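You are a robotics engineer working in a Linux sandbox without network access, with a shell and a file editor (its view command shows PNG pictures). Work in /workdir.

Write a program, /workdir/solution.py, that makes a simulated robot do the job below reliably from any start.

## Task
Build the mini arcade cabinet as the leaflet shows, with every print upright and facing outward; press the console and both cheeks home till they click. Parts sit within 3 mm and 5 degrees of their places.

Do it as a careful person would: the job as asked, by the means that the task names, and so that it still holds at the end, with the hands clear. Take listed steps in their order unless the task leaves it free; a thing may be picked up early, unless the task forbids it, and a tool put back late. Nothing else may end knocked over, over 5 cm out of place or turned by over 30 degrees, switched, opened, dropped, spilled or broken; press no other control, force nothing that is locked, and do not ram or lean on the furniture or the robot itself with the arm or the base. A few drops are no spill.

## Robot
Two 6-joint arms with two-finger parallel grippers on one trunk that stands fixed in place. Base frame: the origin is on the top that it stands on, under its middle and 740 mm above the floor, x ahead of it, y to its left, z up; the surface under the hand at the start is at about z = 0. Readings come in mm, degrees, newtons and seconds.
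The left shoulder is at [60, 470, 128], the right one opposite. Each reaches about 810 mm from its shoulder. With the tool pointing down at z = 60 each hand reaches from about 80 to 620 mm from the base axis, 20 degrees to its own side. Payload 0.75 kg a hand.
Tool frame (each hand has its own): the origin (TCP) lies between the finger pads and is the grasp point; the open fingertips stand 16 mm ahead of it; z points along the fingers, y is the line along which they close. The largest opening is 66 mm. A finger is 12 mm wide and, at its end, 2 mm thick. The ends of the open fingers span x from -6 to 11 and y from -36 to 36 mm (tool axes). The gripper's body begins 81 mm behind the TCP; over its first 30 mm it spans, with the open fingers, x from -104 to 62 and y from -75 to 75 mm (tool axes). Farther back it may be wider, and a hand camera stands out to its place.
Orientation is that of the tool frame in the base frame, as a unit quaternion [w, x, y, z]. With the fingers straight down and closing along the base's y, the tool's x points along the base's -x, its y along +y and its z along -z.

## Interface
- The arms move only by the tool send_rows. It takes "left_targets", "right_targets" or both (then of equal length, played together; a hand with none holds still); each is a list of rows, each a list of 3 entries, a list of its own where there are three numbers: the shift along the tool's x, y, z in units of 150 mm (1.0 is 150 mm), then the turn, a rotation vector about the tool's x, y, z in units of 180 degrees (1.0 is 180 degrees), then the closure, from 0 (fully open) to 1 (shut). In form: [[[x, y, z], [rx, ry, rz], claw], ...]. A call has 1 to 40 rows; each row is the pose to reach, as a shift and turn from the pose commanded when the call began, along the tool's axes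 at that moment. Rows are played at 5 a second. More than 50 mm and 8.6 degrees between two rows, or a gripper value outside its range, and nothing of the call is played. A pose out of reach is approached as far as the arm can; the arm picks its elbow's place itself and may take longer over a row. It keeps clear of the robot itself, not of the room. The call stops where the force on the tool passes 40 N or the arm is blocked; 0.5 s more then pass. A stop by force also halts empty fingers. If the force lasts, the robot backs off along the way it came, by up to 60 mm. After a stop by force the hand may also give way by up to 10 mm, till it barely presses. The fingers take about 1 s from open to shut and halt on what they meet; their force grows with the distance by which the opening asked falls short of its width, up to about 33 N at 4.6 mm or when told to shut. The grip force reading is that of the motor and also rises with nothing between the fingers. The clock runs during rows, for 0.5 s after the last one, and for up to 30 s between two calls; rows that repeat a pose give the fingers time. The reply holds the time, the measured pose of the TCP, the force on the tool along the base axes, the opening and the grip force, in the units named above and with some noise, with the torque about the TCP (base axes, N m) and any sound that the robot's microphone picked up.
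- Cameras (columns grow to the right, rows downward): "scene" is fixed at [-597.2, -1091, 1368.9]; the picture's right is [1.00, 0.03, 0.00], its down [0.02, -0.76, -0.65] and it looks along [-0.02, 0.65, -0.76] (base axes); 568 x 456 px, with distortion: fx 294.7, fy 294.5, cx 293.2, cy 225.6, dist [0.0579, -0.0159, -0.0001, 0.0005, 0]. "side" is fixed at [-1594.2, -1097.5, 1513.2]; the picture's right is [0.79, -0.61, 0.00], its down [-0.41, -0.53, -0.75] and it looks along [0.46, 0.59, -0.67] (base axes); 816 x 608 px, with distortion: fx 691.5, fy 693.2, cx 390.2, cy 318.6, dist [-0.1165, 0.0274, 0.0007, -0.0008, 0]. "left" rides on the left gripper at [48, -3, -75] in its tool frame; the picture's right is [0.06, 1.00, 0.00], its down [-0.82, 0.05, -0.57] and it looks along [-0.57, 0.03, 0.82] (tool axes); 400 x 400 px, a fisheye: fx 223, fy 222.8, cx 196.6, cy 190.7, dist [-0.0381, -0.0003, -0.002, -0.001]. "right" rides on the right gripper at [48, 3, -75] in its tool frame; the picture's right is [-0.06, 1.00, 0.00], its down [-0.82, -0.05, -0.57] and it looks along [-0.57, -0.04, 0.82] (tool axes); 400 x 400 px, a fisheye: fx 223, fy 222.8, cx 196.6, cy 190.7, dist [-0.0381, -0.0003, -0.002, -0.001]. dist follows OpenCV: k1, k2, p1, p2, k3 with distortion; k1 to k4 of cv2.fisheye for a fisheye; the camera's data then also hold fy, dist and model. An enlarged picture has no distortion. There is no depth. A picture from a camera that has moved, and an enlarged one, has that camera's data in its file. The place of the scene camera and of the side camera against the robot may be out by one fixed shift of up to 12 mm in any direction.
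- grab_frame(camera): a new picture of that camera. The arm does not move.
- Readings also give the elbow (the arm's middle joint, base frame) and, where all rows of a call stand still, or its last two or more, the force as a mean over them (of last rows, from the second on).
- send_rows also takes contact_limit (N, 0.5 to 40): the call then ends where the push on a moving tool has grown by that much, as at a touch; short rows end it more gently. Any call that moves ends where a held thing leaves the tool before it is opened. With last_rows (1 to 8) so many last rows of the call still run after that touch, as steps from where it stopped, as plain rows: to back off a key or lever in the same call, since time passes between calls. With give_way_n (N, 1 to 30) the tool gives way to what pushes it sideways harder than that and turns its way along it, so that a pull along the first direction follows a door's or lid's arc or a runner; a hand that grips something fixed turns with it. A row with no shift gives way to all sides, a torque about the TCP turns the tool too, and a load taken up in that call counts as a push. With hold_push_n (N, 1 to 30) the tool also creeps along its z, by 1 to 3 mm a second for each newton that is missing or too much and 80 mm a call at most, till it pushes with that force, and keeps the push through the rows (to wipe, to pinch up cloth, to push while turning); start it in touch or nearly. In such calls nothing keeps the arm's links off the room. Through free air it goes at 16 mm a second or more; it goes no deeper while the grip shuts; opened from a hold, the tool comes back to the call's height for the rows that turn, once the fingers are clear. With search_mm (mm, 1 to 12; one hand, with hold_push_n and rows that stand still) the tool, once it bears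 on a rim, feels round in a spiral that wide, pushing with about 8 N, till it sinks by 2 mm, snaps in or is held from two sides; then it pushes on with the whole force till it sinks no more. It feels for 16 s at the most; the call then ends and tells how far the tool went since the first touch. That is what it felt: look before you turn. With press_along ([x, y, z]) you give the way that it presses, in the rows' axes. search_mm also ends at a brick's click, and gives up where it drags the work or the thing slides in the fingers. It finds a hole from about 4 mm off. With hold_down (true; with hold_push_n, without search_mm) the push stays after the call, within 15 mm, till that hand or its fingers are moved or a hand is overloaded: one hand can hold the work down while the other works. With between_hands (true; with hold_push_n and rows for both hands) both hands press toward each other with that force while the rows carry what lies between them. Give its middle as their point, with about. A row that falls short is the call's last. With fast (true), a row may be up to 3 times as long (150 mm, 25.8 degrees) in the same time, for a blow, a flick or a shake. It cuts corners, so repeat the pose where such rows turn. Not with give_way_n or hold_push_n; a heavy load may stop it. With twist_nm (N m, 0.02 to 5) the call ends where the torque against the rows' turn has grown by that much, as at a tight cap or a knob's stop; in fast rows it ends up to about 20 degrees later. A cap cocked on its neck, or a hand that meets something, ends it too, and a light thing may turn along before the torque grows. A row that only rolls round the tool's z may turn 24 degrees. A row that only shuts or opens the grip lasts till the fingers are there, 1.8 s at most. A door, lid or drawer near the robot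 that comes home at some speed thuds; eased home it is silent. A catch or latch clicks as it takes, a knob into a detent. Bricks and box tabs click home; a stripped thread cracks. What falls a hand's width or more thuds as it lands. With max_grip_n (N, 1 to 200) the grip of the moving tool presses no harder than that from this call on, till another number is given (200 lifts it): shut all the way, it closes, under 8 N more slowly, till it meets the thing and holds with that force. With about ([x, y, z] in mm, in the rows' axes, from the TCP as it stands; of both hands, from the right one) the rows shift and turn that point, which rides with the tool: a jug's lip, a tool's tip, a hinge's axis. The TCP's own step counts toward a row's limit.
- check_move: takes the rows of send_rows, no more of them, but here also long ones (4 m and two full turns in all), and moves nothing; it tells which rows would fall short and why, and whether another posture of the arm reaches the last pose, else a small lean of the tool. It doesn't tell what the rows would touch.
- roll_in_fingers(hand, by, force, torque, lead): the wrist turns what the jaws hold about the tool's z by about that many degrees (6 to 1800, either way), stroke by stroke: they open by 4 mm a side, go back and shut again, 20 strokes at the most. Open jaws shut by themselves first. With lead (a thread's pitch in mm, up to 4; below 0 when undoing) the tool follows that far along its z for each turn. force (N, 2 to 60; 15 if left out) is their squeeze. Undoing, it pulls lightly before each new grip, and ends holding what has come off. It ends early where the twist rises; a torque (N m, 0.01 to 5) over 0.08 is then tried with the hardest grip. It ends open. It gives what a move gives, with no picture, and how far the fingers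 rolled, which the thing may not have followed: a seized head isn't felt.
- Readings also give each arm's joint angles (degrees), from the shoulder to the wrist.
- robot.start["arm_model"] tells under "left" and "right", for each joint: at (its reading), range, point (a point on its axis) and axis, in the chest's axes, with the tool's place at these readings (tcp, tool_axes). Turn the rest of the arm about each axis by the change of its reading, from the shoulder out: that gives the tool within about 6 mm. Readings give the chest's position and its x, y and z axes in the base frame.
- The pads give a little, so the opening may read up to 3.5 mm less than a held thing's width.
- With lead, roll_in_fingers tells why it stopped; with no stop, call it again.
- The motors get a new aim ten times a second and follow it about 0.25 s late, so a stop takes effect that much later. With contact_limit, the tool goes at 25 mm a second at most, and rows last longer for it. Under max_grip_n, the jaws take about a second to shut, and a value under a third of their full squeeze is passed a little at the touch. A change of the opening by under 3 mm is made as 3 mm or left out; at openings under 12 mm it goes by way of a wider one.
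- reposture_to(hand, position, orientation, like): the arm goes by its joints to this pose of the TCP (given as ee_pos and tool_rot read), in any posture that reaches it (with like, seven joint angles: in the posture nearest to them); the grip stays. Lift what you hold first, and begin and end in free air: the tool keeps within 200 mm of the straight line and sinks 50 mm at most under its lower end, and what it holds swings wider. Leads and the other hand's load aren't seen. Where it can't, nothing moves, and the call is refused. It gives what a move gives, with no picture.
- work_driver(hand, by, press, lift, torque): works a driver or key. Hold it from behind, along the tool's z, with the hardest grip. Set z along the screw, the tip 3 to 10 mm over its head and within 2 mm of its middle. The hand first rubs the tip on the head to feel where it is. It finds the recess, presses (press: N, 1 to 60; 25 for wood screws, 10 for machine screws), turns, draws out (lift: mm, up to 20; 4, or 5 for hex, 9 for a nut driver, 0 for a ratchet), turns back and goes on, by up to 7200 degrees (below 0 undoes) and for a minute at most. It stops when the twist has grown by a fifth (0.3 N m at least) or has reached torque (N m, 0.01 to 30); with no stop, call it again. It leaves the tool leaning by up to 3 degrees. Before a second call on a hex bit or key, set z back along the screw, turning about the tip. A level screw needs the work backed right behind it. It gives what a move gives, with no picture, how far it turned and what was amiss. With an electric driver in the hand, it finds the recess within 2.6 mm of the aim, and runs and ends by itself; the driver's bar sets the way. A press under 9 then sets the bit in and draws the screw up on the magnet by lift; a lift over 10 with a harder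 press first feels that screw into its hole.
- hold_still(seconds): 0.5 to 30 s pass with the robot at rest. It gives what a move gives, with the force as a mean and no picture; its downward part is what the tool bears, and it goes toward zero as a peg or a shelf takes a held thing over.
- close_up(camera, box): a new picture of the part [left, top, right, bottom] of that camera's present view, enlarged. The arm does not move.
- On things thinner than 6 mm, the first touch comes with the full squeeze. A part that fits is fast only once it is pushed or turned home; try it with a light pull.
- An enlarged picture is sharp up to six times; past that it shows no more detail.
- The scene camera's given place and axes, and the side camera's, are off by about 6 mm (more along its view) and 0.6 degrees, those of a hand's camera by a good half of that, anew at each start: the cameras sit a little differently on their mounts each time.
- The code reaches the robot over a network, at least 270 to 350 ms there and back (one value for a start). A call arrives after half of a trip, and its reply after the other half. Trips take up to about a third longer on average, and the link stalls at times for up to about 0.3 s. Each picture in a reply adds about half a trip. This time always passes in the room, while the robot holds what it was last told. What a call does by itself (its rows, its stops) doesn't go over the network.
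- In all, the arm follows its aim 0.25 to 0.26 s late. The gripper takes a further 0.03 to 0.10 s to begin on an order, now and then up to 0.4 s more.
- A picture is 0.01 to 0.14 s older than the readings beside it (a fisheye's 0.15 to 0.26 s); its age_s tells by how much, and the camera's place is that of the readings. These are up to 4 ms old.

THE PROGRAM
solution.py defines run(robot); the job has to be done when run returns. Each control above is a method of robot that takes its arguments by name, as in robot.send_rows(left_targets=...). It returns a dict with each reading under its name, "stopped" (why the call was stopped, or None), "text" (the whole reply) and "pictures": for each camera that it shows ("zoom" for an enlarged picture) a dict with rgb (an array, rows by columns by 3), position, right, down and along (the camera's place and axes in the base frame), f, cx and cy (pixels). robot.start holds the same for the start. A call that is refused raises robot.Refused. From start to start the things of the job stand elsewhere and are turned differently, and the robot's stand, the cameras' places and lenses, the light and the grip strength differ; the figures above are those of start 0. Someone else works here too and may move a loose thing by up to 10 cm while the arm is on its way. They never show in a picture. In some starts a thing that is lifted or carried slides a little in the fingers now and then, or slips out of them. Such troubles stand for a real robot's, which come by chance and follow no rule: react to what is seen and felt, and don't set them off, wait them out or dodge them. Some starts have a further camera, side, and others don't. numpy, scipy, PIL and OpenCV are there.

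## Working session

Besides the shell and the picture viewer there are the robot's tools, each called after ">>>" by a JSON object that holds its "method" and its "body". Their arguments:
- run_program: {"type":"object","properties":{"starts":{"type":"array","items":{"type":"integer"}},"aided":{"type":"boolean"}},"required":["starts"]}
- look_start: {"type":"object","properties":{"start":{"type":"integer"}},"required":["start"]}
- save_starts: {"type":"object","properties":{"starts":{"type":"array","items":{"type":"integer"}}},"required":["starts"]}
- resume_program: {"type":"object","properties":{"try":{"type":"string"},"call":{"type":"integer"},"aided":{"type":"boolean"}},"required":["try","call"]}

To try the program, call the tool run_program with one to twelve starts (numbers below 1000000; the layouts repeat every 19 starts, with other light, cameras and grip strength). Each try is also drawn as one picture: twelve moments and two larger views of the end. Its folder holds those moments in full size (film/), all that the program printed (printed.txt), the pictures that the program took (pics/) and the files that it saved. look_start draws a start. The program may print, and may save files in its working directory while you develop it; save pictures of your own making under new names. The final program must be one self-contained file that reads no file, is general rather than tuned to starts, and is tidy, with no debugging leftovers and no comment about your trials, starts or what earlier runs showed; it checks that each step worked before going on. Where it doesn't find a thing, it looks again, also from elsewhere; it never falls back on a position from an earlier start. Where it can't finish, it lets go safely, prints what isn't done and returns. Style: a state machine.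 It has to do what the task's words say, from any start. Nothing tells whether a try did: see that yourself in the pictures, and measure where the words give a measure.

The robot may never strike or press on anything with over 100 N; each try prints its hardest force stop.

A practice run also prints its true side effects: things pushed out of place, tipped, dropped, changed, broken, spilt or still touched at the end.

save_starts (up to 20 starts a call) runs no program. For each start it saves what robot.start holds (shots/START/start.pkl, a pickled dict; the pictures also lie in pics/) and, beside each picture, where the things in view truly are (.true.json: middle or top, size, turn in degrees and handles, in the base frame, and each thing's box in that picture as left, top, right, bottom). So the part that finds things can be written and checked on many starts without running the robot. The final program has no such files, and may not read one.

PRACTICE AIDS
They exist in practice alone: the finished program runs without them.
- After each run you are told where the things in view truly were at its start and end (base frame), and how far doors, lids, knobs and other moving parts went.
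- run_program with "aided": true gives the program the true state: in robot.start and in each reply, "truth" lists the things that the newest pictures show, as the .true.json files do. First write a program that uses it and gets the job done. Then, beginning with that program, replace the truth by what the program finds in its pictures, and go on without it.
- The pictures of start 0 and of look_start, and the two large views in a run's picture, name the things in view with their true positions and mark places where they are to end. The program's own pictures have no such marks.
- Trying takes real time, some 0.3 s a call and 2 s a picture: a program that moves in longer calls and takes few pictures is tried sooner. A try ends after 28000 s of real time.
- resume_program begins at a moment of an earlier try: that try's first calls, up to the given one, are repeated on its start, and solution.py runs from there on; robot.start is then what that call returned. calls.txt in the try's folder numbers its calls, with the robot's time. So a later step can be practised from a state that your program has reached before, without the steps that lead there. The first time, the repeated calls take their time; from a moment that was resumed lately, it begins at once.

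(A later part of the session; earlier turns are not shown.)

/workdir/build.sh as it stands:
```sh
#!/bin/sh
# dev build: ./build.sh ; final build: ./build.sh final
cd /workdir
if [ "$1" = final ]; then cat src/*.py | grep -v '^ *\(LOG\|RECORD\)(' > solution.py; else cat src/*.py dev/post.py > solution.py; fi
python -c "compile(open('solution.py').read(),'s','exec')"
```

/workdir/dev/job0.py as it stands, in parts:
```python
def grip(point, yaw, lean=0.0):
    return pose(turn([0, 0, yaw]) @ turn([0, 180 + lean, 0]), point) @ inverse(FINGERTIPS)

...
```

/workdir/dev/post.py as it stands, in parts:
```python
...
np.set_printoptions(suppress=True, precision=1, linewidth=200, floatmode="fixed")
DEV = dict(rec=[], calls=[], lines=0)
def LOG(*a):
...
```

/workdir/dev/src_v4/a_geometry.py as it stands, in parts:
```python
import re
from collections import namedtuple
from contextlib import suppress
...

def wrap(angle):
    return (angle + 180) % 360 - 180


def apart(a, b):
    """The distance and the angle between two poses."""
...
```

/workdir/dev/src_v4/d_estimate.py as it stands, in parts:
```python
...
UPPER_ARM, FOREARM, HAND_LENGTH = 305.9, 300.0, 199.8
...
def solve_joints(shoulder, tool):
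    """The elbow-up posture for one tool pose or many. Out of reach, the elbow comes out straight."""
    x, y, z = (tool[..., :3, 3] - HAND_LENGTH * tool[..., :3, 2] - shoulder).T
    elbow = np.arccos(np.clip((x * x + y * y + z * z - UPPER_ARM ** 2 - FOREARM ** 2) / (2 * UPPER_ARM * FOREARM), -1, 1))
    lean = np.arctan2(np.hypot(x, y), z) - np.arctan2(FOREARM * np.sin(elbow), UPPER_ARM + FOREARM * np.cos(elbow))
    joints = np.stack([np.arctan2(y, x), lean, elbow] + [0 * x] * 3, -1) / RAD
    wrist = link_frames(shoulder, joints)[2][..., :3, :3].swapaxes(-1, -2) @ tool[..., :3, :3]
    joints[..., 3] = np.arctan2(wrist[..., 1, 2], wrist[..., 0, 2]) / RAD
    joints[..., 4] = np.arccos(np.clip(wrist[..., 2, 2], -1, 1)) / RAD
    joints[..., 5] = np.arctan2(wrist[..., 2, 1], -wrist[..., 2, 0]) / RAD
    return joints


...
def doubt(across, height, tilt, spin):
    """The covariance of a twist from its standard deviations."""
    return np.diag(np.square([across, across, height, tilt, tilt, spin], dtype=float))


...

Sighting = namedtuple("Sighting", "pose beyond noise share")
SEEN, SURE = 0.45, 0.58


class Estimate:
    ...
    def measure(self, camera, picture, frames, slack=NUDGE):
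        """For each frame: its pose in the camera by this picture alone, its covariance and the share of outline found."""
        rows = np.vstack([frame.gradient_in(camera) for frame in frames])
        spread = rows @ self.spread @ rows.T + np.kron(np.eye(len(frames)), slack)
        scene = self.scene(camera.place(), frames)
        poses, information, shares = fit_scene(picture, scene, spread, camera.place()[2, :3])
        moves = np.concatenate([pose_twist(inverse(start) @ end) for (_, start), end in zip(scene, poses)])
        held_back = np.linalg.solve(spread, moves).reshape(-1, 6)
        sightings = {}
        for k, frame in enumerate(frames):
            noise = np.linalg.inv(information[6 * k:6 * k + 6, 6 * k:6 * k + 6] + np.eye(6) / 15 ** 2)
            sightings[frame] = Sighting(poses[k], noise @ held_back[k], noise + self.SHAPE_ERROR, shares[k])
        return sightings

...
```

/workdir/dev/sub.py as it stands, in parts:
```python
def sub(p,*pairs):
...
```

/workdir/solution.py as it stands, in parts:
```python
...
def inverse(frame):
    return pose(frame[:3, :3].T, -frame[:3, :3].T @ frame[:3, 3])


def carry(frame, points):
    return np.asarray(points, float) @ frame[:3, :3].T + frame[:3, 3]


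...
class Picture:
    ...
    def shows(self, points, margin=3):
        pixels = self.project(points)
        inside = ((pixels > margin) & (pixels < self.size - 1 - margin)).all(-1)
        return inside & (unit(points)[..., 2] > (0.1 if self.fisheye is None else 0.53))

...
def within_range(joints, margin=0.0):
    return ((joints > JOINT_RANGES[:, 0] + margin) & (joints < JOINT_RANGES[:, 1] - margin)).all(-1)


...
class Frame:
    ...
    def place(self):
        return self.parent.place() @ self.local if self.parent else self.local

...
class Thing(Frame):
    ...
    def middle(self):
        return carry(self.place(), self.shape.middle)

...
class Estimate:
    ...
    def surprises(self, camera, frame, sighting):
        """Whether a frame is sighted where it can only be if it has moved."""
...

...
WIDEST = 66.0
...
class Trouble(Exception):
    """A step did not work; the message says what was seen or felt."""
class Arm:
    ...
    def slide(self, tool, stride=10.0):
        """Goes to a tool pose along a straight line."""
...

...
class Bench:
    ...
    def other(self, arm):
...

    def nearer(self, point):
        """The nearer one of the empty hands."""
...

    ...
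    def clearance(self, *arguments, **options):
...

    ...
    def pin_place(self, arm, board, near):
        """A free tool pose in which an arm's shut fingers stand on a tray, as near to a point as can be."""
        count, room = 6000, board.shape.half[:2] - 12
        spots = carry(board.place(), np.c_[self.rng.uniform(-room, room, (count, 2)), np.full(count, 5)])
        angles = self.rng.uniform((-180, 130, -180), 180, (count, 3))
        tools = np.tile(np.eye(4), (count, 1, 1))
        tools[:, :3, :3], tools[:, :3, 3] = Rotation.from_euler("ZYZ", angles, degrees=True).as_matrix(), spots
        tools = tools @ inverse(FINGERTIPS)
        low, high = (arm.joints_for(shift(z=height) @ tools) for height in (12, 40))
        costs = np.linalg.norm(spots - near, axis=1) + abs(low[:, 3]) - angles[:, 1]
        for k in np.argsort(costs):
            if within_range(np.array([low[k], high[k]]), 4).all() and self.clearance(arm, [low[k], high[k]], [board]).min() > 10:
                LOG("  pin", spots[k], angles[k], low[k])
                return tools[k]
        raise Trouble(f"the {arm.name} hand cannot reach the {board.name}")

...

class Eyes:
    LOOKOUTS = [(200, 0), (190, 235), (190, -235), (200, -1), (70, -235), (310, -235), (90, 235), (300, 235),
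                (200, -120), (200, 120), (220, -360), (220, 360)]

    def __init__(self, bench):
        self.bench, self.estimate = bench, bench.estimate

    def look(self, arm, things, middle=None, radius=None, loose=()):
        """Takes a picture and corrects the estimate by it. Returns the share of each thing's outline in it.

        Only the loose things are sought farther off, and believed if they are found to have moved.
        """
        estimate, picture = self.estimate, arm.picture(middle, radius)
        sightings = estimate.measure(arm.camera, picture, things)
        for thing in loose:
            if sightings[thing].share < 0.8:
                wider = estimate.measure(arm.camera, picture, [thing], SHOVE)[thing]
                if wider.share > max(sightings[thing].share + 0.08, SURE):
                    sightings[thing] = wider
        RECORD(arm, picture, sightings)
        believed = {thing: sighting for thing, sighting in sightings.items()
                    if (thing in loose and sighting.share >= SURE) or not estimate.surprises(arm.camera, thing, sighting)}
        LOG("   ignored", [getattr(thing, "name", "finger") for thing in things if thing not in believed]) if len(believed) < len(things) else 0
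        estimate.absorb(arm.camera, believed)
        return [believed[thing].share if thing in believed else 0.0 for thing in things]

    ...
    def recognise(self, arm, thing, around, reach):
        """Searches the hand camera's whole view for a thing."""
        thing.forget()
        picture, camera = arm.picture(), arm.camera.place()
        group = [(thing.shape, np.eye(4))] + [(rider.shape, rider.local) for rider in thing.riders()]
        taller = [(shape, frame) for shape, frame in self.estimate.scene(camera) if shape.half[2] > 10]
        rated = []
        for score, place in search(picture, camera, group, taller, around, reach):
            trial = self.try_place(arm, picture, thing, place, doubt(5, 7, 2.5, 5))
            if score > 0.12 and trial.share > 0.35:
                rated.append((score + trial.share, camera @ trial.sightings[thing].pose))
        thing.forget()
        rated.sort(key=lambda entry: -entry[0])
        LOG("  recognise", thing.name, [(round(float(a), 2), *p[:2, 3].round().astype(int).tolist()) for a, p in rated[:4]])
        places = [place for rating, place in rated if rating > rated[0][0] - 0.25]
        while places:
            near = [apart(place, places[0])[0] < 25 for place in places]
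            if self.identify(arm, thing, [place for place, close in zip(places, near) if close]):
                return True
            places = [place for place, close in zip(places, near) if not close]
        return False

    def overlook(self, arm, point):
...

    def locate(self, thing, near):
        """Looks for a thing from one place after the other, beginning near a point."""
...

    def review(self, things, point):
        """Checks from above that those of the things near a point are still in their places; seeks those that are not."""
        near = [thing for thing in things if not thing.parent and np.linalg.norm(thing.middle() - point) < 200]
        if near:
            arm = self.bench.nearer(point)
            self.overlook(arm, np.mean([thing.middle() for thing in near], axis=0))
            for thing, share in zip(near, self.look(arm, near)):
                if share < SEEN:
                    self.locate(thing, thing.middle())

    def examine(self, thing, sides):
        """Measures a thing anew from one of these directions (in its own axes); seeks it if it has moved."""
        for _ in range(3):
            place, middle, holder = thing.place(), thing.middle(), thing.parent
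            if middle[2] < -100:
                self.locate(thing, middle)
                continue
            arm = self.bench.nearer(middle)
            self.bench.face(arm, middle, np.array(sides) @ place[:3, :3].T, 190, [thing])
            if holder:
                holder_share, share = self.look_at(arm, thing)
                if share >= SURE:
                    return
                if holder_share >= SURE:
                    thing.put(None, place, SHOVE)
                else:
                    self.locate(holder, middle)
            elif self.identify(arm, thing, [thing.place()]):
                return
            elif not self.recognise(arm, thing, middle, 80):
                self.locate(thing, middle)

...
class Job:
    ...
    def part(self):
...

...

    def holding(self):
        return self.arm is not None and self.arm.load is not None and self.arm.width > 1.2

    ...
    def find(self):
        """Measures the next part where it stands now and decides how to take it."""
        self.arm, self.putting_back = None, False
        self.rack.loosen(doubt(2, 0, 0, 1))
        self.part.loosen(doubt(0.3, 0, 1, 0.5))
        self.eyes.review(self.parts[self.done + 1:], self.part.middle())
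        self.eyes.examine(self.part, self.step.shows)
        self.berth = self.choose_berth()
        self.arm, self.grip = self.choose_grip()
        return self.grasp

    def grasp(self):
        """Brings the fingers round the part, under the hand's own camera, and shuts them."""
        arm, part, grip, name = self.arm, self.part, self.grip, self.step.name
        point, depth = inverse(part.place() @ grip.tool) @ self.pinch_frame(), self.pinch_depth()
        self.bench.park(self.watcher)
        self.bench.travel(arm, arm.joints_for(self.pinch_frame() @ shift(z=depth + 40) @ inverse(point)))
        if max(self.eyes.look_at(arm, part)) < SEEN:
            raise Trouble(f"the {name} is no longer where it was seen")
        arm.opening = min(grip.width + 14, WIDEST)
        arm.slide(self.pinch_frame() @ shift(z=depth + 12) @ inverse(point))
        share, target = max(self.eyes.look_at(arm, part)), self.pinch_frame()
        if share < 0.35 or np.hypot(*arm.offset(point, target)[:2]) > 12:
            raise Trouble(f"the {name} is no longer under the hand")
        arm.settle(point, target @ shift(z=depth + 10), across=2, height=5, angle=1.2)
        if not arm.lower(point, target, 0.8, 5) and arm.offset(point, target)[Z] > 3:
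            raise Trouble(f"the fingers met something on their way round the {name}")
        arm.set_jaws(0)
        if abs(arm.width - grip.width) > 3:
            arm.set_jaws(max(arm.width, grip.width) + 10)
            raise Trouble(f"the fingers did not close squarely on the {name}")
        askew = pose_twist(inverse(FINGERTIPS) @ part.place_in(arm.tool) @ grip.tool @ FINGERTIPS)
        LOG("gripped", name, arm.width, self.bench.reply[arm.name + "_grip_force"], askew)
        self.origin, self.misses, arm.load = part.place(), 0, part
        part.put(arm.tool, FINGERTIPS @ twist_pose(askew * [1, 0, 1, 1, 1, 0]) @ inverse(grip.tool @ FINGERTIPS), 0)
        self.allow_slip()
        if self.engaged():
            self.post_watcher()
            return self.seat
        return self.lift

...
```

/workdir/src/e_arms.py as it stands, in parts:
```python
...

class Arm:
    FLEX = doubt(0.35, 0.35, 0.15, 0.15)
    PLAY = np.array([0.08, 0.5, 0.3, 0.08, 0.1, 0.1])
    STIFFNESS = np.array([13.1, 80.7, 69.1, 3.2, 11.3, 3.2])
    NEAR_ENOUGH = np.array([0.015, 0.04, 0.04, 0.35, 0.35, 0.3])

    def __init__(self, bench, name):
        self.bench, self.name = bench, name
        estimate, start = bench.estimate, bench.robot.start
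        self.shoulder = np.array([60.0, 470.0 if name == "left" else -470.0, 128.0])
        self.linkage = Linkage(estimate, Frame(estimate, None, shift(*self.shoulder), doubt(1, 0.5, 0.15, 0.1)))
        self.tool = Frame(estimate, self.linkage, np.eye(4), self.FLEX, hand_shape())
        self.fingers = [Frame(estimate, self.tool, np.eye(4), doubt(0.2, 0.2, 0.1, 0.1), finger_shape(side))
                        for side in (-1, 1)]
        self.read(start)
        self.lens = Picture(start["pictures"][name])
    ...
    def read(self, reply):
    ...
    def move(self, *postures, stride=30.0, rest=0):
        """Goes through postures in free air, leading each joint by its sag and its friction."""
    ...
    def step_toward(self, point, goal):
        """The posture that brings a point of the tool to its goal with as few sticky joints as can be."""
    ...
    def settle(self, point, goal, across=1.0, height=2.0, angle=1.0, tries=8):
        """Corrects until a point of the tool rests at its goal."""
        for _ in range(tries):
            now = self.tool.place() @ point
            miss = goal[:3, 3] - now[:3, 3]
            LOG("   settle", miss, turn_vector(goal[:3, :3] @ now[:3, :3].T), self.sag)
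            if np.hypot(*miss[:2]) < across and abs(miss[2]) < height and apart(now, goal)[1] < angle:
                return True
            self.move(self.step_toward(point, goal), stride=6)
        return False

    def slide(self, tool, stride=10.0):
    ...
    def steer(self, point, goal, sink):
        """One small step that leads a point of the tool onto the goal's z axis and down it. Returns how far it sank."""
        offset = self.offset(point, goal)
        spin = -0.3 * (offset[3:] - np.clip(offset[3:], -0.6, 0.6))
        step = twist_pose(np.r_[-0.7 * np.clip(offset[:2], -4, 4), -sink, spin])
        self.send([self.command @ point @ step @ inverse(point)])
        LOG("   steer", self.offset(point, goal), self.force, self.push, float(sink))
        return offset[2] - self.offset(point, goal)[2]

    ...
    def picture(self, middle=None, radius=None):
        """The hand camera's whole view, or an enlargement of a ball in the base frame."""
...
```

```bash
cd /workdir && ls runs | tail -5; ls runs/019_start62 | head -20; grep -v "steer\|settle" runs/019_start62/log.txt | cut -c1-200 | sed -n 55,130p; cat runs/019_start62/printed.txt
```

```text
018_start67
018_start68
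018_start69
019_start62
019_start64
calls.pkl
calls.txt
film
film.png
log.txt
pics
printed.txt
rec.pkl
solution.py
  identify plinth ['0.85/0.69', '0.68/0.47']
  pic 17 l plinth17:0.85(0.3,180.0)
site [195.0   5.0] -76.0 [15.0 15.0 15.0 15.0 15.0 13.7 14.5 14.6] 37.3
  option ('left', 21.6, 0.0, 15, [14.0, 21.0, 14.0])
STATE grasp 0 91.9
  pic 18 l plinth17:0.91(0.3,0.3)
  pic 19 l plinth17:0.90(0.2,0.2)
gripped plinth 21.2 33.1 [ 0.0 -0.6  0.1 -0.0  0.1  0.0]
STATE lift 0 107.0
STATE carry_over 0 109.4
STATE seat 0 113.0
STATE release 0 128.0
STATE check 0 134.2
  pic 20 l plinth17:0.92(0.8,0.1)
STATE find 1 134.2
  view right 300 72 1.0 27 0 11.2 8.9
  pic 21 r console:0.69(1.5,0.6) roof:0.98(2.3,1.1)
  view right 315 33 1.0 27 300 12.9 3.6
  identify battery ['0.95/0.85', '0.96/0.85']
  pic 22 r battery:0.96(2.2,3.0)
  option ('right', 16, 0.0, 15, [13.0, 21.0, 16.0])
STATE grasp 1 144.7
  way right 2 [12.0 12.0] [ 54.6  -2.0 119.6  -0.8  63.3 142.6]
  pic 23 r battery:0.74(2.0,1.1)
  pic 24 r battery:0.66(1.3,0.6)
TROUBLE the fingers met something on their way round the battery
STATE recover 1 157.1
STATE find 1 161.3
  view right 300 72 1.0 27 60 19.1 8.9
  pic 25 r console:0.07(0.2,0.1) roof:0.89(0.8,1.0)
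  view right 270 72 1.0 27 30 3.5 1.3
  recognise console [(1.15, 242, -229), (1.06, 242, -229), (0.64, 220, -205)]
  identify console ['0.77/0.68', '0.23/-0.02', '0.77/0.69', '0.23/-0.04']
  pic 26 r console:0.77(1.8,179.9)
found console [ 243.5 -229.2    6.5] -85.0
  view right 315 33 1.0 27 330 11.5 2.8
  identify battery ['0.94/0.74', '0.94/0.74']
  pic 27 r battery:0.94(4.4,179.4)
  option ('right', 52, 9.9, 15, [4.0, 18.0, 16.0])
STATE grasp 1 175.3
  way right 1 [12.0 12.0] [  65.3   -7.0  124.8  -16.1   57.5 -108.6]
  pic 28 r battery:0.80(5.7,1.1)
  pic 29 r battery:0.75(0.7,0.6)
gripped battery 50.9 32.7 [-0.2 -0.4 -0.4  0.1  0.5 -0.0]
STATE lift 1 194.2
  pic 30 r tray:0.78(2.1,0.3)
  pic 31 r tray:0.85(1.5,0.4)
STATE carry_over 1 196.9
  view left 135 33 1.2 27 300 32.5 10.4
  way left 0 [12.0 12.0] [-99.2   9.3 112.3  60.8  47.9 -66.0]
  pic 32 l plinth17:0.82(0.9,0.2)
  way right 28 [ 2.8 12.0] [67.2 50.1 46.7  8.8 91.6 51.2]
STATE align 1 210.9
TROUBLE forced put-back
STATE recover 1 210.9
STATE put_back 1 212.3
STATE carry_over 1 212.3
  way right 6 [12.0  4.2] [  66.6   -4.0  127.4  -17.2   52.6 -105.9]
STATE seat 1 218.8
STATE release 1 233.7
STATE recover 1 239.6
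STATE find 1 242.8
  way left 0 [12.0 12.0] [-27.8  -0.4  83.2  -2.0  96.8  -0.6]
  view right 285 84 1.0 27 270 17.2 11.0
  pic 33 r console:0.68(0.5,1.3) roof:0.65(1.2,0.2)
  view right 135 33 1.0 27 330 12.3 1.5
  identify battery ['0.93/0.84', '0.93/0.84']
  pic 34 r battery:0.93(1.4,1.8)
  option ('right', 52, 8.7, 15, [5.0, 18.0, 16.0])
STATE grasp 1 256.9
  pic 35 r battery:0.76(0.3,0.4)
  pic 36 r battery:0.81(0.5,0.2)
gripped battery 50.9 32.9 [ 0.2 -0.5 -1.4  0.4 -0.0 -0.3]
STATE lift 1 274.1
  pic 37 r tray:0.77(0.3,0.2)
  pic 38 r tray:0.83(2.0,0.1)
In the state 'grasp': the fingers met something on their way round the battery
In the state 'align': forced put-back
In the state 'align': forced put-back
In the state 'align': forced put-back
In the state 'align': forced put-back
In the state 'enter': the screen panel has not entered its seat
In the state 'align': forced give-up
Not done: roof
```

```bash
cd /workdir; cat dev/mock.py | head -120
```

```text
"""Kinematic stand-in for planning tests: perfect sightings, no physics."""
import sys,pickle,json,glob,time,io,contextlib,os
os.chdir('/tmp')
src=open('/workdir/solution.py').read(); exec(compile(src,'/workdir/solution.py','exec'))
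SHO=dict(left=np.array([60,470,128.]),right=np.array([60,-470,128.]))
FULL={'cabinet plinth':'plinth','battery pack':'battery','control console':'console','yellow side cheek':'yellow cheek','black side cheek':'black cheek','service panel':'service panel','screen panel':'screen panel','marquee roof':'roof','cabinet parts tray':'tray','panel rack':'rack','mini cabinet leaflet':'leaflet'}
class Mock:
    class Refused(Exception): pass
    def __init__(s,n):
        s.start=pickle.load(open(f'/workdir/shots/{n}/start.pkl','rb')); s.truth={FULL[t['name']]:t for f in glob.glob(f'/workdir/shots/{n}/pics/*.true.json') for t in json.load(open(f))['things'] if t['name'] in FULL}
        s.T={h:pose(Rotation.from_quat(np.roll(s.start[h+'_tool_rot'],-1)).as_matrix(),s.start[h+'_ee_pos']) for h in('left','right')}; s.w=dict(left=66,right=66); s.t=0; s.pics=0; s.calls=0; s.q={h:solve_joints(SHO[h],T) for h,T in s.T.items()}; s.elbow=0
    def reply(s):
        r=dict(s.start,stopped=None,text='',time=float(s.t)); s.calls+=1
        for h in s.T: T=link_frames(SHO[h],s.q[h])[-1]; r[h+'_ee_pos']=T[:3,3].tolist(); r[h+'_tool_rot']=np.roll(Rotation.from_matrix(T[:3,:3]).as_quat(),1).tolist(); r[h+'_width']=s.w[h]
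        r['text']='time heard: snap'; return r
    def send_rows(s,**k):
        for h in s.T:
            rows=k.get(h+'_targets')
            if rows:
                last=T0=s.T[h]; assert len(rows)<=40
                for a,b,c in rows:
                    T=T0@twist_pose(np.r_[np.array(a)*150,np.array(b)*180]); d=apart(last,T); assert d[0]<50 and d[1]<8.6,d; last=T
                    c_=solve_joints(SHO[h],T); s.q[h]=np.clip(s.q[h],c_-Arm.PLAY*.5,c_+Arm.PLAY*.5); s.elbow=max(s.elbow,link_frames(SHO[h],c_)[1][1,3])
                s.T[h]=T; s.w[h]=max(66*(1-c),s.job.grip.width if s.job.grip and s.job.arm and s.job.arm.name==h else 0); s.t+=.2*len(rows)+.9
        return s.reply()
    def reposture_to(s,**k): return s.reply()
    def hold_still(s,**k): return s.reply()
    def close_up(s,camera,box): s.pics+=1; return dict(pictures=dict(zoom=s.start['pictures'][camera]))
    def grab_frame(s,camera): s.pics+=1; return s.start
    def place(s,thing): t=s.truth[thing.name]; return flat_pose(*t['centre'][:2],t['foot_top_z'][0],t['yaw'])@shift(*-thing.shape.middle[:2]*(thing.name!='leaflet'))
Arm.PLAY=Arm.PLAY*0
Estimate.measure=lambda self,camera,picture,frames,slack=None:{f:Sighting(f.place_in(camera),np.zeros(6),np.eye(6)*.05,.9) for f in frames}
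def search(picture,camera,group,others,around,reach): return [(1,m.place([t for t in m.job.bench.things if t.shape is group[0][0]][0]))]
def RECORD(*a): pass
def stray_share(*a): return 0
_lb=Eyes.locate_board
def lb(self,arm,board): _lb(self,arm,board); board.put(None,m.place(board),NUDGE)
Eyes.locate_board=lb
_lower=Arm.lower
def lower(self,point,goal,height,stride): return _lower(self,point,goal,1 if height==-10 else height,stride)
Arm.lower=lower
if __name__=='__main__':
  for n in map(int,sys.argv[1:]):
    m=Mock(n%19); t=time.time(); out=LOGFILE=io.StringIO()
    with contextlib.redirect_stdout(out):
        try:
            m.job=Job(m)
            if n>=19:
                for a in m.job.bench.arms: a.linkage.correct(np.random.default_rng(n+len(a.name)).normal(size=6)*[.5,.6,.6,2.2,1,2.2])
            m.job.run(); res=f'done {m.job.done}'
        except Exception: res=traceback.format_exc()[-600:]
    L=out.getvalue(); open(f'/tmp/mock{n}.txt','w').write(L); print(n,res,round(m.t),m.pics,m.calls,round(time.time()-t),round(m.elbow),[l for l in L.split('\n') if l.startswith(('site','In the'))][:3],flush=True)
```

```bash
cd /workdir && export OMP_NUM_THREADS=1 OPENBLAS_NUM_THREADS=1 && ./build.sh && python dev/rec.py 3 420 19_62 21 22 23 24 25 27 && ls runs/019_start62/pics | head -50
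```

```text
000_left.json
000_left.png
000_right.json
000_right.png
000_scene.json
000_scene.png
000_side.json
000_side.png
006_left.json
006_left.png
009_zoom.json
009_zoom.png
011_left.json
011_left.png
014_zoom.json
014_zoom.png
016_zoom.json
016_zoom.png
019_left.json
019_left.png
021_zoom.json
021_zoom.png
023_zoom.json
023_zoom.png
026_left.json
026_left.png
029_zoom.json
029_zoom.png
033_zoom.json
033_zoom.png
035_right.json
035_right.png
037_zoom.json
037_zoom.png
040_zoom.json
040_zoom.png
043_zoom.json
043_zoom.png
045_right.json
045_right.png
048_zoom.json
048_zoom.png
050_right.json
050_right.png
053_zoom.json
053_zoom.png
055_right.json
055_right.png
058_zoom.json
058_zoom.png
```

View /workdir/v/a.png

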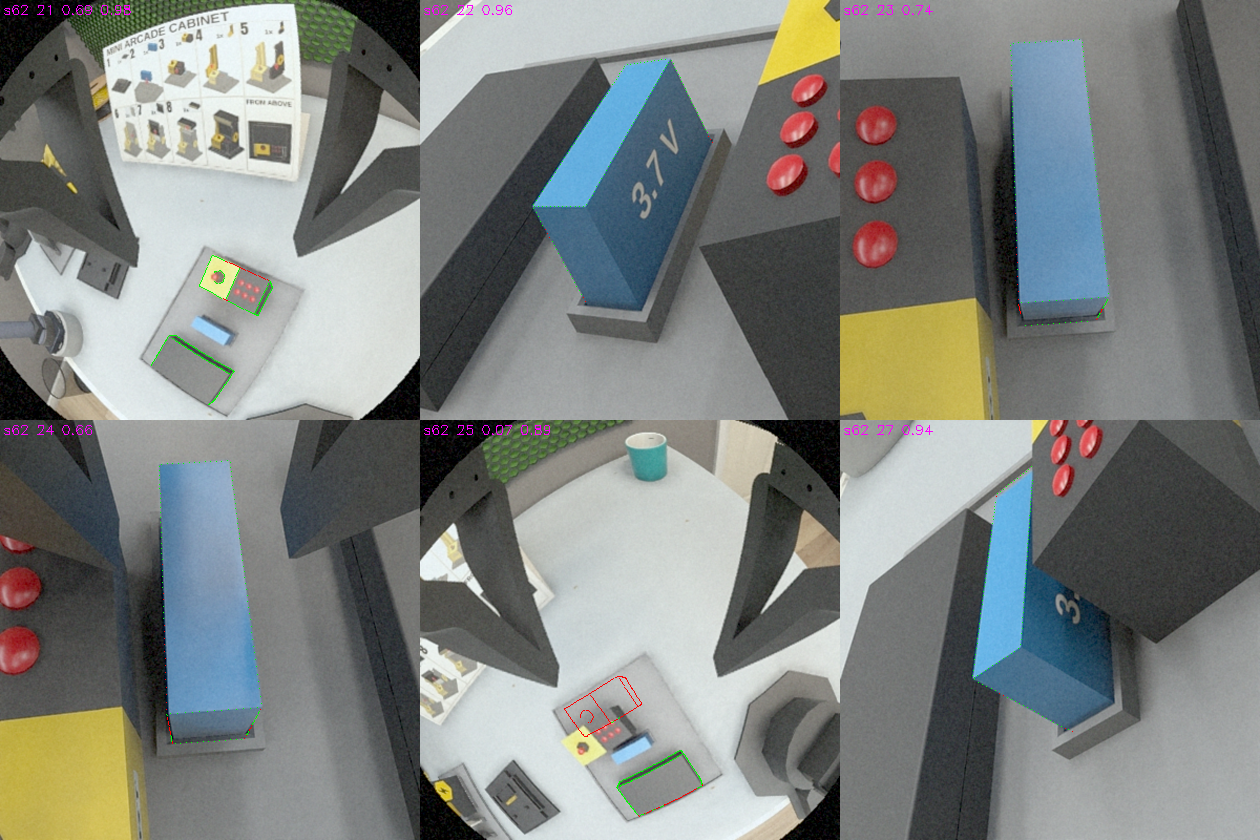

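```bash
cd /workdir && cp -r src dev/src_v5 && cat > /tmp/edit1.py <<'EOF'
exec(open('/workdir/dev/sub.py').read())
sub('a', ('import re\nfrom collections', '''"""Builds the mini arcade cabinet with two arms.

The hand cameras find the parts by their colours and measure them by fitting their known shapes to the
edges in a picture. A Kalman filter joins these sightings and learns the arms' own errors from them.
One hand takes each part to its seat while the other hand's camera watches it go in. The class Job, at
the end of this file, is the state machine that goes through the steps of the leaflet.
"""

import re
from collections'''))
sub('d', ('''    elbow = np.arccos(np.clip((x * x + y * y + z * z - UPPER_ARM ** 2 - FOREARM ** 2) / (2 * UPPER_ARM * FOREARM), -1, 1))
''', '''    stretch = (x * x + y * y + z * z - UPPER_ARM ** 2 - FOREARM ** 2) / (2 * UPPER_ARM * FOREARM)
    elbow = np.arccos(np.clip(stretch, -1, 1))
'''),
    ('"""For each frame: its pose in the camera by this picture alone, its covariance and the share of outline found."""',
     '"""For each frame: its pose in the camera by this picture alone, its covariance and its share of outline."""'),
    ('''Sighting = namedtuple("Sighting", "pose beyond noise share")
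SEEN, SURE = 0.45, 0.58
''', '''# A fitted pose, the twist by which the prior held the fit back, its covariance and the share of outline found.
Sighting = namedtuple("Sighting", "pose beyond noise share")
GLIMPSED, SEEN, SURE, PLAIN = 0.35, 0.45, 0.58, 0.8
'''),
    ('"""For each frame: its pose in the camera by this picture alone, its covariance and its share of outline."""',
     '"""A sighting of each frame in the camera\'s frame, by this picture alone."""'))
sub('e', ('''                return True
            self.move(self.step_toward(point, goal), stride=6)
        return False
''', '''                break
            self.move(self.step_toward(point, goal), stride=6)
'''),
    ('"""One small step that leads a point of the tool onto the goal\'s z axis and down it. Returns how far it sank."""',
     '"""Leads a point of the tool one small step onto the goal\'s z axis and down it. Returns how far it sank."""'),
    ('''class Arm:
    FLEX = doubt(0.35, 0.35, 0.15, 0.15)
    PLAY = np.array([0.08, 0.5, 0.3, 0.08, 0.1, 0.1])
    STIFFNESS = np.array([13.1, 80.7, 69.1, 3.2, 11.3, 3.2])
    NEAR_ENOUGH = np.array([0.015, 0.04, 0.04, 0.35, 0.35, 0.3])
''', '''class Arm:
    """One arm with its fingers and its camera."""

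    FLEX = doubt(0.35, 0.35, 0.15, 0.15)                          # the tool's error that changes with posture
    PLAY = np.array([0.08, 0.5, 0.3, 0.08, 0.1, 0.1])             # how far friction holds each joint back
    STIFFNESS = np.array([13.1, 80.7, 69.1, 3.2, 11.3, 3.2])      # of the joints, in N mm per degree and radian
    NEAR_ENOUGH = np.array([0.015, 0.04, 0.04, 0.35, 0.35, 0.3])  # joint errors that are left uncorrected
'''))
EOF
python /tmp/edit1.py; cat dev/sub.py; grep -n "STIFFNESS" -A3 src/e_arms.py | tail -12
```

```text
def sub(p,*pairs):
    p=__import__('glob').glob('/workdir/src/'+p+'_*')[0] if len(p)==1 else p
    s=open(p).read()
    for a,b in pairs:
        if isinstance(a,tuple):
            i=s.index(a[0]); j=s.index(a[1],i+1) if a[1] else len(s); s=s[:i]+b+s[j:]; continue
        assert s.count(a)==1,(p,a,s.count(a))
        s=s.replace(a,b)
    open(p,'w').write(s)
23:    STIFFNESS = np.array([13.1, 80.7, 69.1, 3.2, 11.3, 3.2])      # of the joints, in N mm per degree and radian
24-    NEAR_ENOUGH = np.array([0.015, 0.04, 0.04, 0.35, 0.35, 0.3])  # joint errors that are left uncorrected
25-
26-    def __init__(self, bench, name):
--
180:        give = (heights[0] - heights[1:]) * 10 / self.STIFFNESS
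181-        for force in range(3, 34, 3):
182-            if done() or np.linalg.norm(self.force) > 35:
183-                break
```

```bash
cd /workdir && cat > /tmp/edit2.py <<'EOF'
exec(open('/workdir/dev/sub.py').read())
sub('e', ("in N mm per degree and radian", "in N mm per degree squared"))
sub('f',
 ('''            if within_range(np.array([low[k], high[k]]), 4).all() and self.clearance(arm, [low[k], high[k]], [board]).min() > 10:
''', '''            both = np.array([low[k], high[k]])
            if within_range(both, 4).all() and self.clearance(arm, both, [board]).min() > 10:
'''),
 ('''class Eyes:
    LOOKOUTS''', '''class Eyes:
    """Looks with the hand cameras. The lookouts are points from above which, together, the whole table is seen."""

    LOOKOUTS'''),
 ('sightings[thing].share < 0.8:', 'sightings[thing].share < PLAIN:'),
 ('trial.share > 0.35:', 'trial.share > GLIMPSED:'),
 ('''        believed = {thing: sighting for thing, sighting in sightings.items()
                    if (thing in loose and sighting.share >= SURE) or not estimate.surprises(arm.camera, thing, sighting)}
''', '''        believed = {thing: found for thing, found in sightings.items()
                    if (thing in loose and found.share >= SURE) or not estimate.surprises(arm.camera, thing, found)}
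'''),
 (('''    def review(self, things, point):''', '''    def examine('''), '''    def missing(self, arm, things, least):
        """Those of the things before a hand's camera of which it finds less than this share in their places."""
        ahead = [thing for thing in things if arm.lens.shows(carry(inverse(arm.camera.place()), thing.middle()))]
        return [thing for thing, share in zip(ahead, self.look(arm, ahead)) if share < least] if ahead else []

    def review(self, arm, things):
        """Checks from above that things are still in their places; seeks those that are not."""
        if things:
            self.overlook(arm, np.mean([thing.middle() for thing in things], axis=0))
            for thing in self.missing(arm, things, SEEN):
                self.locate(thing, thing.middle())

'''))
sub('g',
 ('''        self.eyes.review(self.parts[self.done + 1:], self.part.middle())
''', '''        self.eyes.review(self.bench.nearer(self.part.middle()), self.neighbours(200))
'''),
 ('''    def holding(self):
''', '''    def neighbours(self, reach):
        """The loose parts that stand within reach of the present one."""
        return [other for other in self.parts[self.done + 1:]
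                if not other.parent and np.linalg.norm(other.middle() - self.part.middle()) < reach]

    def holding(self):
'''),
 ('''        arm.opening = min(grip.width + 14, WIDEST)
        arm.slide(''', '''        if self.setbacks < 2 and self.eyes.missing(arm, self.neighbours(130), 0.25):
            raise Trouble(f"a part beside the {name} is no longer where it was seen")
        arm.opening = min(grip.width + 14, WIDEST)
        arm.slide('''))
EOF
python /tmp/edit2.py && ./build.sh final && awk 'length > 120 {print FILENAME": "FNR": "length}' solution.py; tail -5 solution.py | cat -A | cut -c1-80; grep -n "DEV\|LOG\|RECORD" solution.py; python -m pyflakes solution.py; python -m pycodestyle --max-line-length=120 solution.py | head; cat > /tmp/unused.py <<'EOF'
import ast,collections,re
src=open('/workdir/solution.py').read(); t=ast.parse(src)
loads=collections.Counter()
for n in ast.walk(t):
    if isinstance(n,ast.Name) and isinstance(n.ctx,ast.Load): loads[n.id]+=1
    if isinstance(n,ast.Attribute) and isinstance(n.ctx,ast.Load): loads[n.attr]+=1
for n in ast.walk(t):
    if isinstance(n,(ast.FunctionDef,ast.ClassDef)) and not loads[n.name]: print('def',n.name,n.lineno)
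    if isinstance(n,ast.Attribute) and isinstance(n.ctx,ast.Store) and not loads[n.attr]: print('attr',n.attr,n.lineno)
    if isinstance(n,ast.Name) and isinstance(n.ctx,ast.Store) and not loads[n.id] and n.id!='_': print('name',n.id,n.lineno)
    if isinstance(n,ast.alias) and not loads[(n.asname or n.name)]: print('import',n.name)
    if isinstance(n,ast.FunctionDef):
        L={m.id for m in ast.walk(n) if isinstance(m,ast.Name) and isinstance(m.ctx,ast.Load)}
        S={m.id for m in ast.walk(n) if isinstance(m,ast.Name) and isinstance(m.ctx,ast.Store)}|{a.arg for a in n.args.args}
        if S-L-{'_','self'}: print('local',n.name,S-L-{'_','self'})
EOF
python /tmp/unused.py
```

```text
        print("Not done: " + ", ".join(left) if left else "The cabinet is built.
$
$
def run(robot):$
    Job(robot).run()$
def wrap 93
python3.13: No module named pyflakes
python3.13: No module named pycodestyle
```

```bash
cd /workdir && export OMP_NUM_THREADS=1 OPENBLAS_NUM_THREADS=1 && cat > /tmp/edit3.py <<'EOF'
exec(open('/workdir/dev/sub.py').read())
sub('a', ('''def wrap(angle):
    return (angle + 180) % 360 - 180


''', ''))
sub('g', ('''        if self.setbacks < 2 and self.eyes.missing(''', '''        # A neighbour that stays unseen after it has been sought anew is only hidden by the hand.
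        if self.setbacks < 2 and self.eyes.missing('''))
sub('/workdir/dev/post.py', ('DEV = dict(', 'def wrap(angle): return (angle + 180) % 360 - 180\nDEV = dict('))
EOF
python /tmp/edit3.py && ./build.sh && (python dev/mock.py 19 27 24 & python dev/mock.py 28 31 36; wait); cat dev/summ.py
```

```text
19 done 8 648 106 422 10 512 ['site [195.0   5.0] -76.0 [15.0 15.0 15.0 15.0 15.0 13.7 14.5 15.0] 22.8']
28 done 8 674 103 425 10 510 ['site [195.0   0.0] -76.0 [15.0 15.0 15.0 15.0 15.0 13.7 14.5 15.0] 22.5']
27 done 8 684 100 425 10 507 ['site [195.0  15.0] -76.0 [15.0 13.3 14.7 15.0 15.0 14.1 14.5 11.9] 30.5']
31 done 8 659 102 423 10 503 ['site [195.0   5.0] -76.0 [15.0  8.5 15.0 15.0 15.0 13.7 14.5 15.0] 19.8']
36 done 8 654 106 422 10 508 ['site [195.0   5.0] -76.0 [15.0 15.0 15.0 15.0 15.0 13.7 14.5 14.3] 31.5']
24 done 8 651 106 425 10 512 ['site [195.0   5.0] -76.0 [15.0 15.0 15.0 15.0 15.0 13.5 14.5 14.4] 31.5']
"""summ.py RUN: per start, troubles, feel-ins, offsets at entry"""
import re,sys,glob,numpy as np
for f in sorted(sum([glob.glob(f'/workdir/runs/{int(a):03d}_start*/log.txt') for a in sys.argv[1:]],[])):
    st=None; feel={}; off={}; tr=[]; slip={}
    for l in open(f):
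        if l.startswith('STATE'): st=l.split()[1]; k=int(l.split()[2]); t=l.split()[3]
        if l.startswith('   steer') and l.rstrip().endswith(' 0.1'): feel[st[0]+str(k)]=feel.get(st[0]+str(k),0)+1
        if l.startswith('  off') and st in ('enter',):
            v=[float(x) for x in re.findall(r'-?\d+\.\d',l)]; off[k]=v[:2]
            if max(abs(np.array(v[6:9])))>4.5: slip[k]=np.round(v[6:9]).astype(int).tolist()
        if l.startswith('TROUBLE'): tr.append(f'{st}{k}@{t}')
        if l.startswith('pinned'): tr.append(f'pin{k}')
    print(f.split('/')[3].replace('start','').ljust(10),' '.join(f'{v[0]:.1f},{v[1]:.1f}'.ljust(9) for k,v in off.items()),feel or '',slip or '',tr[:6] or '')
```

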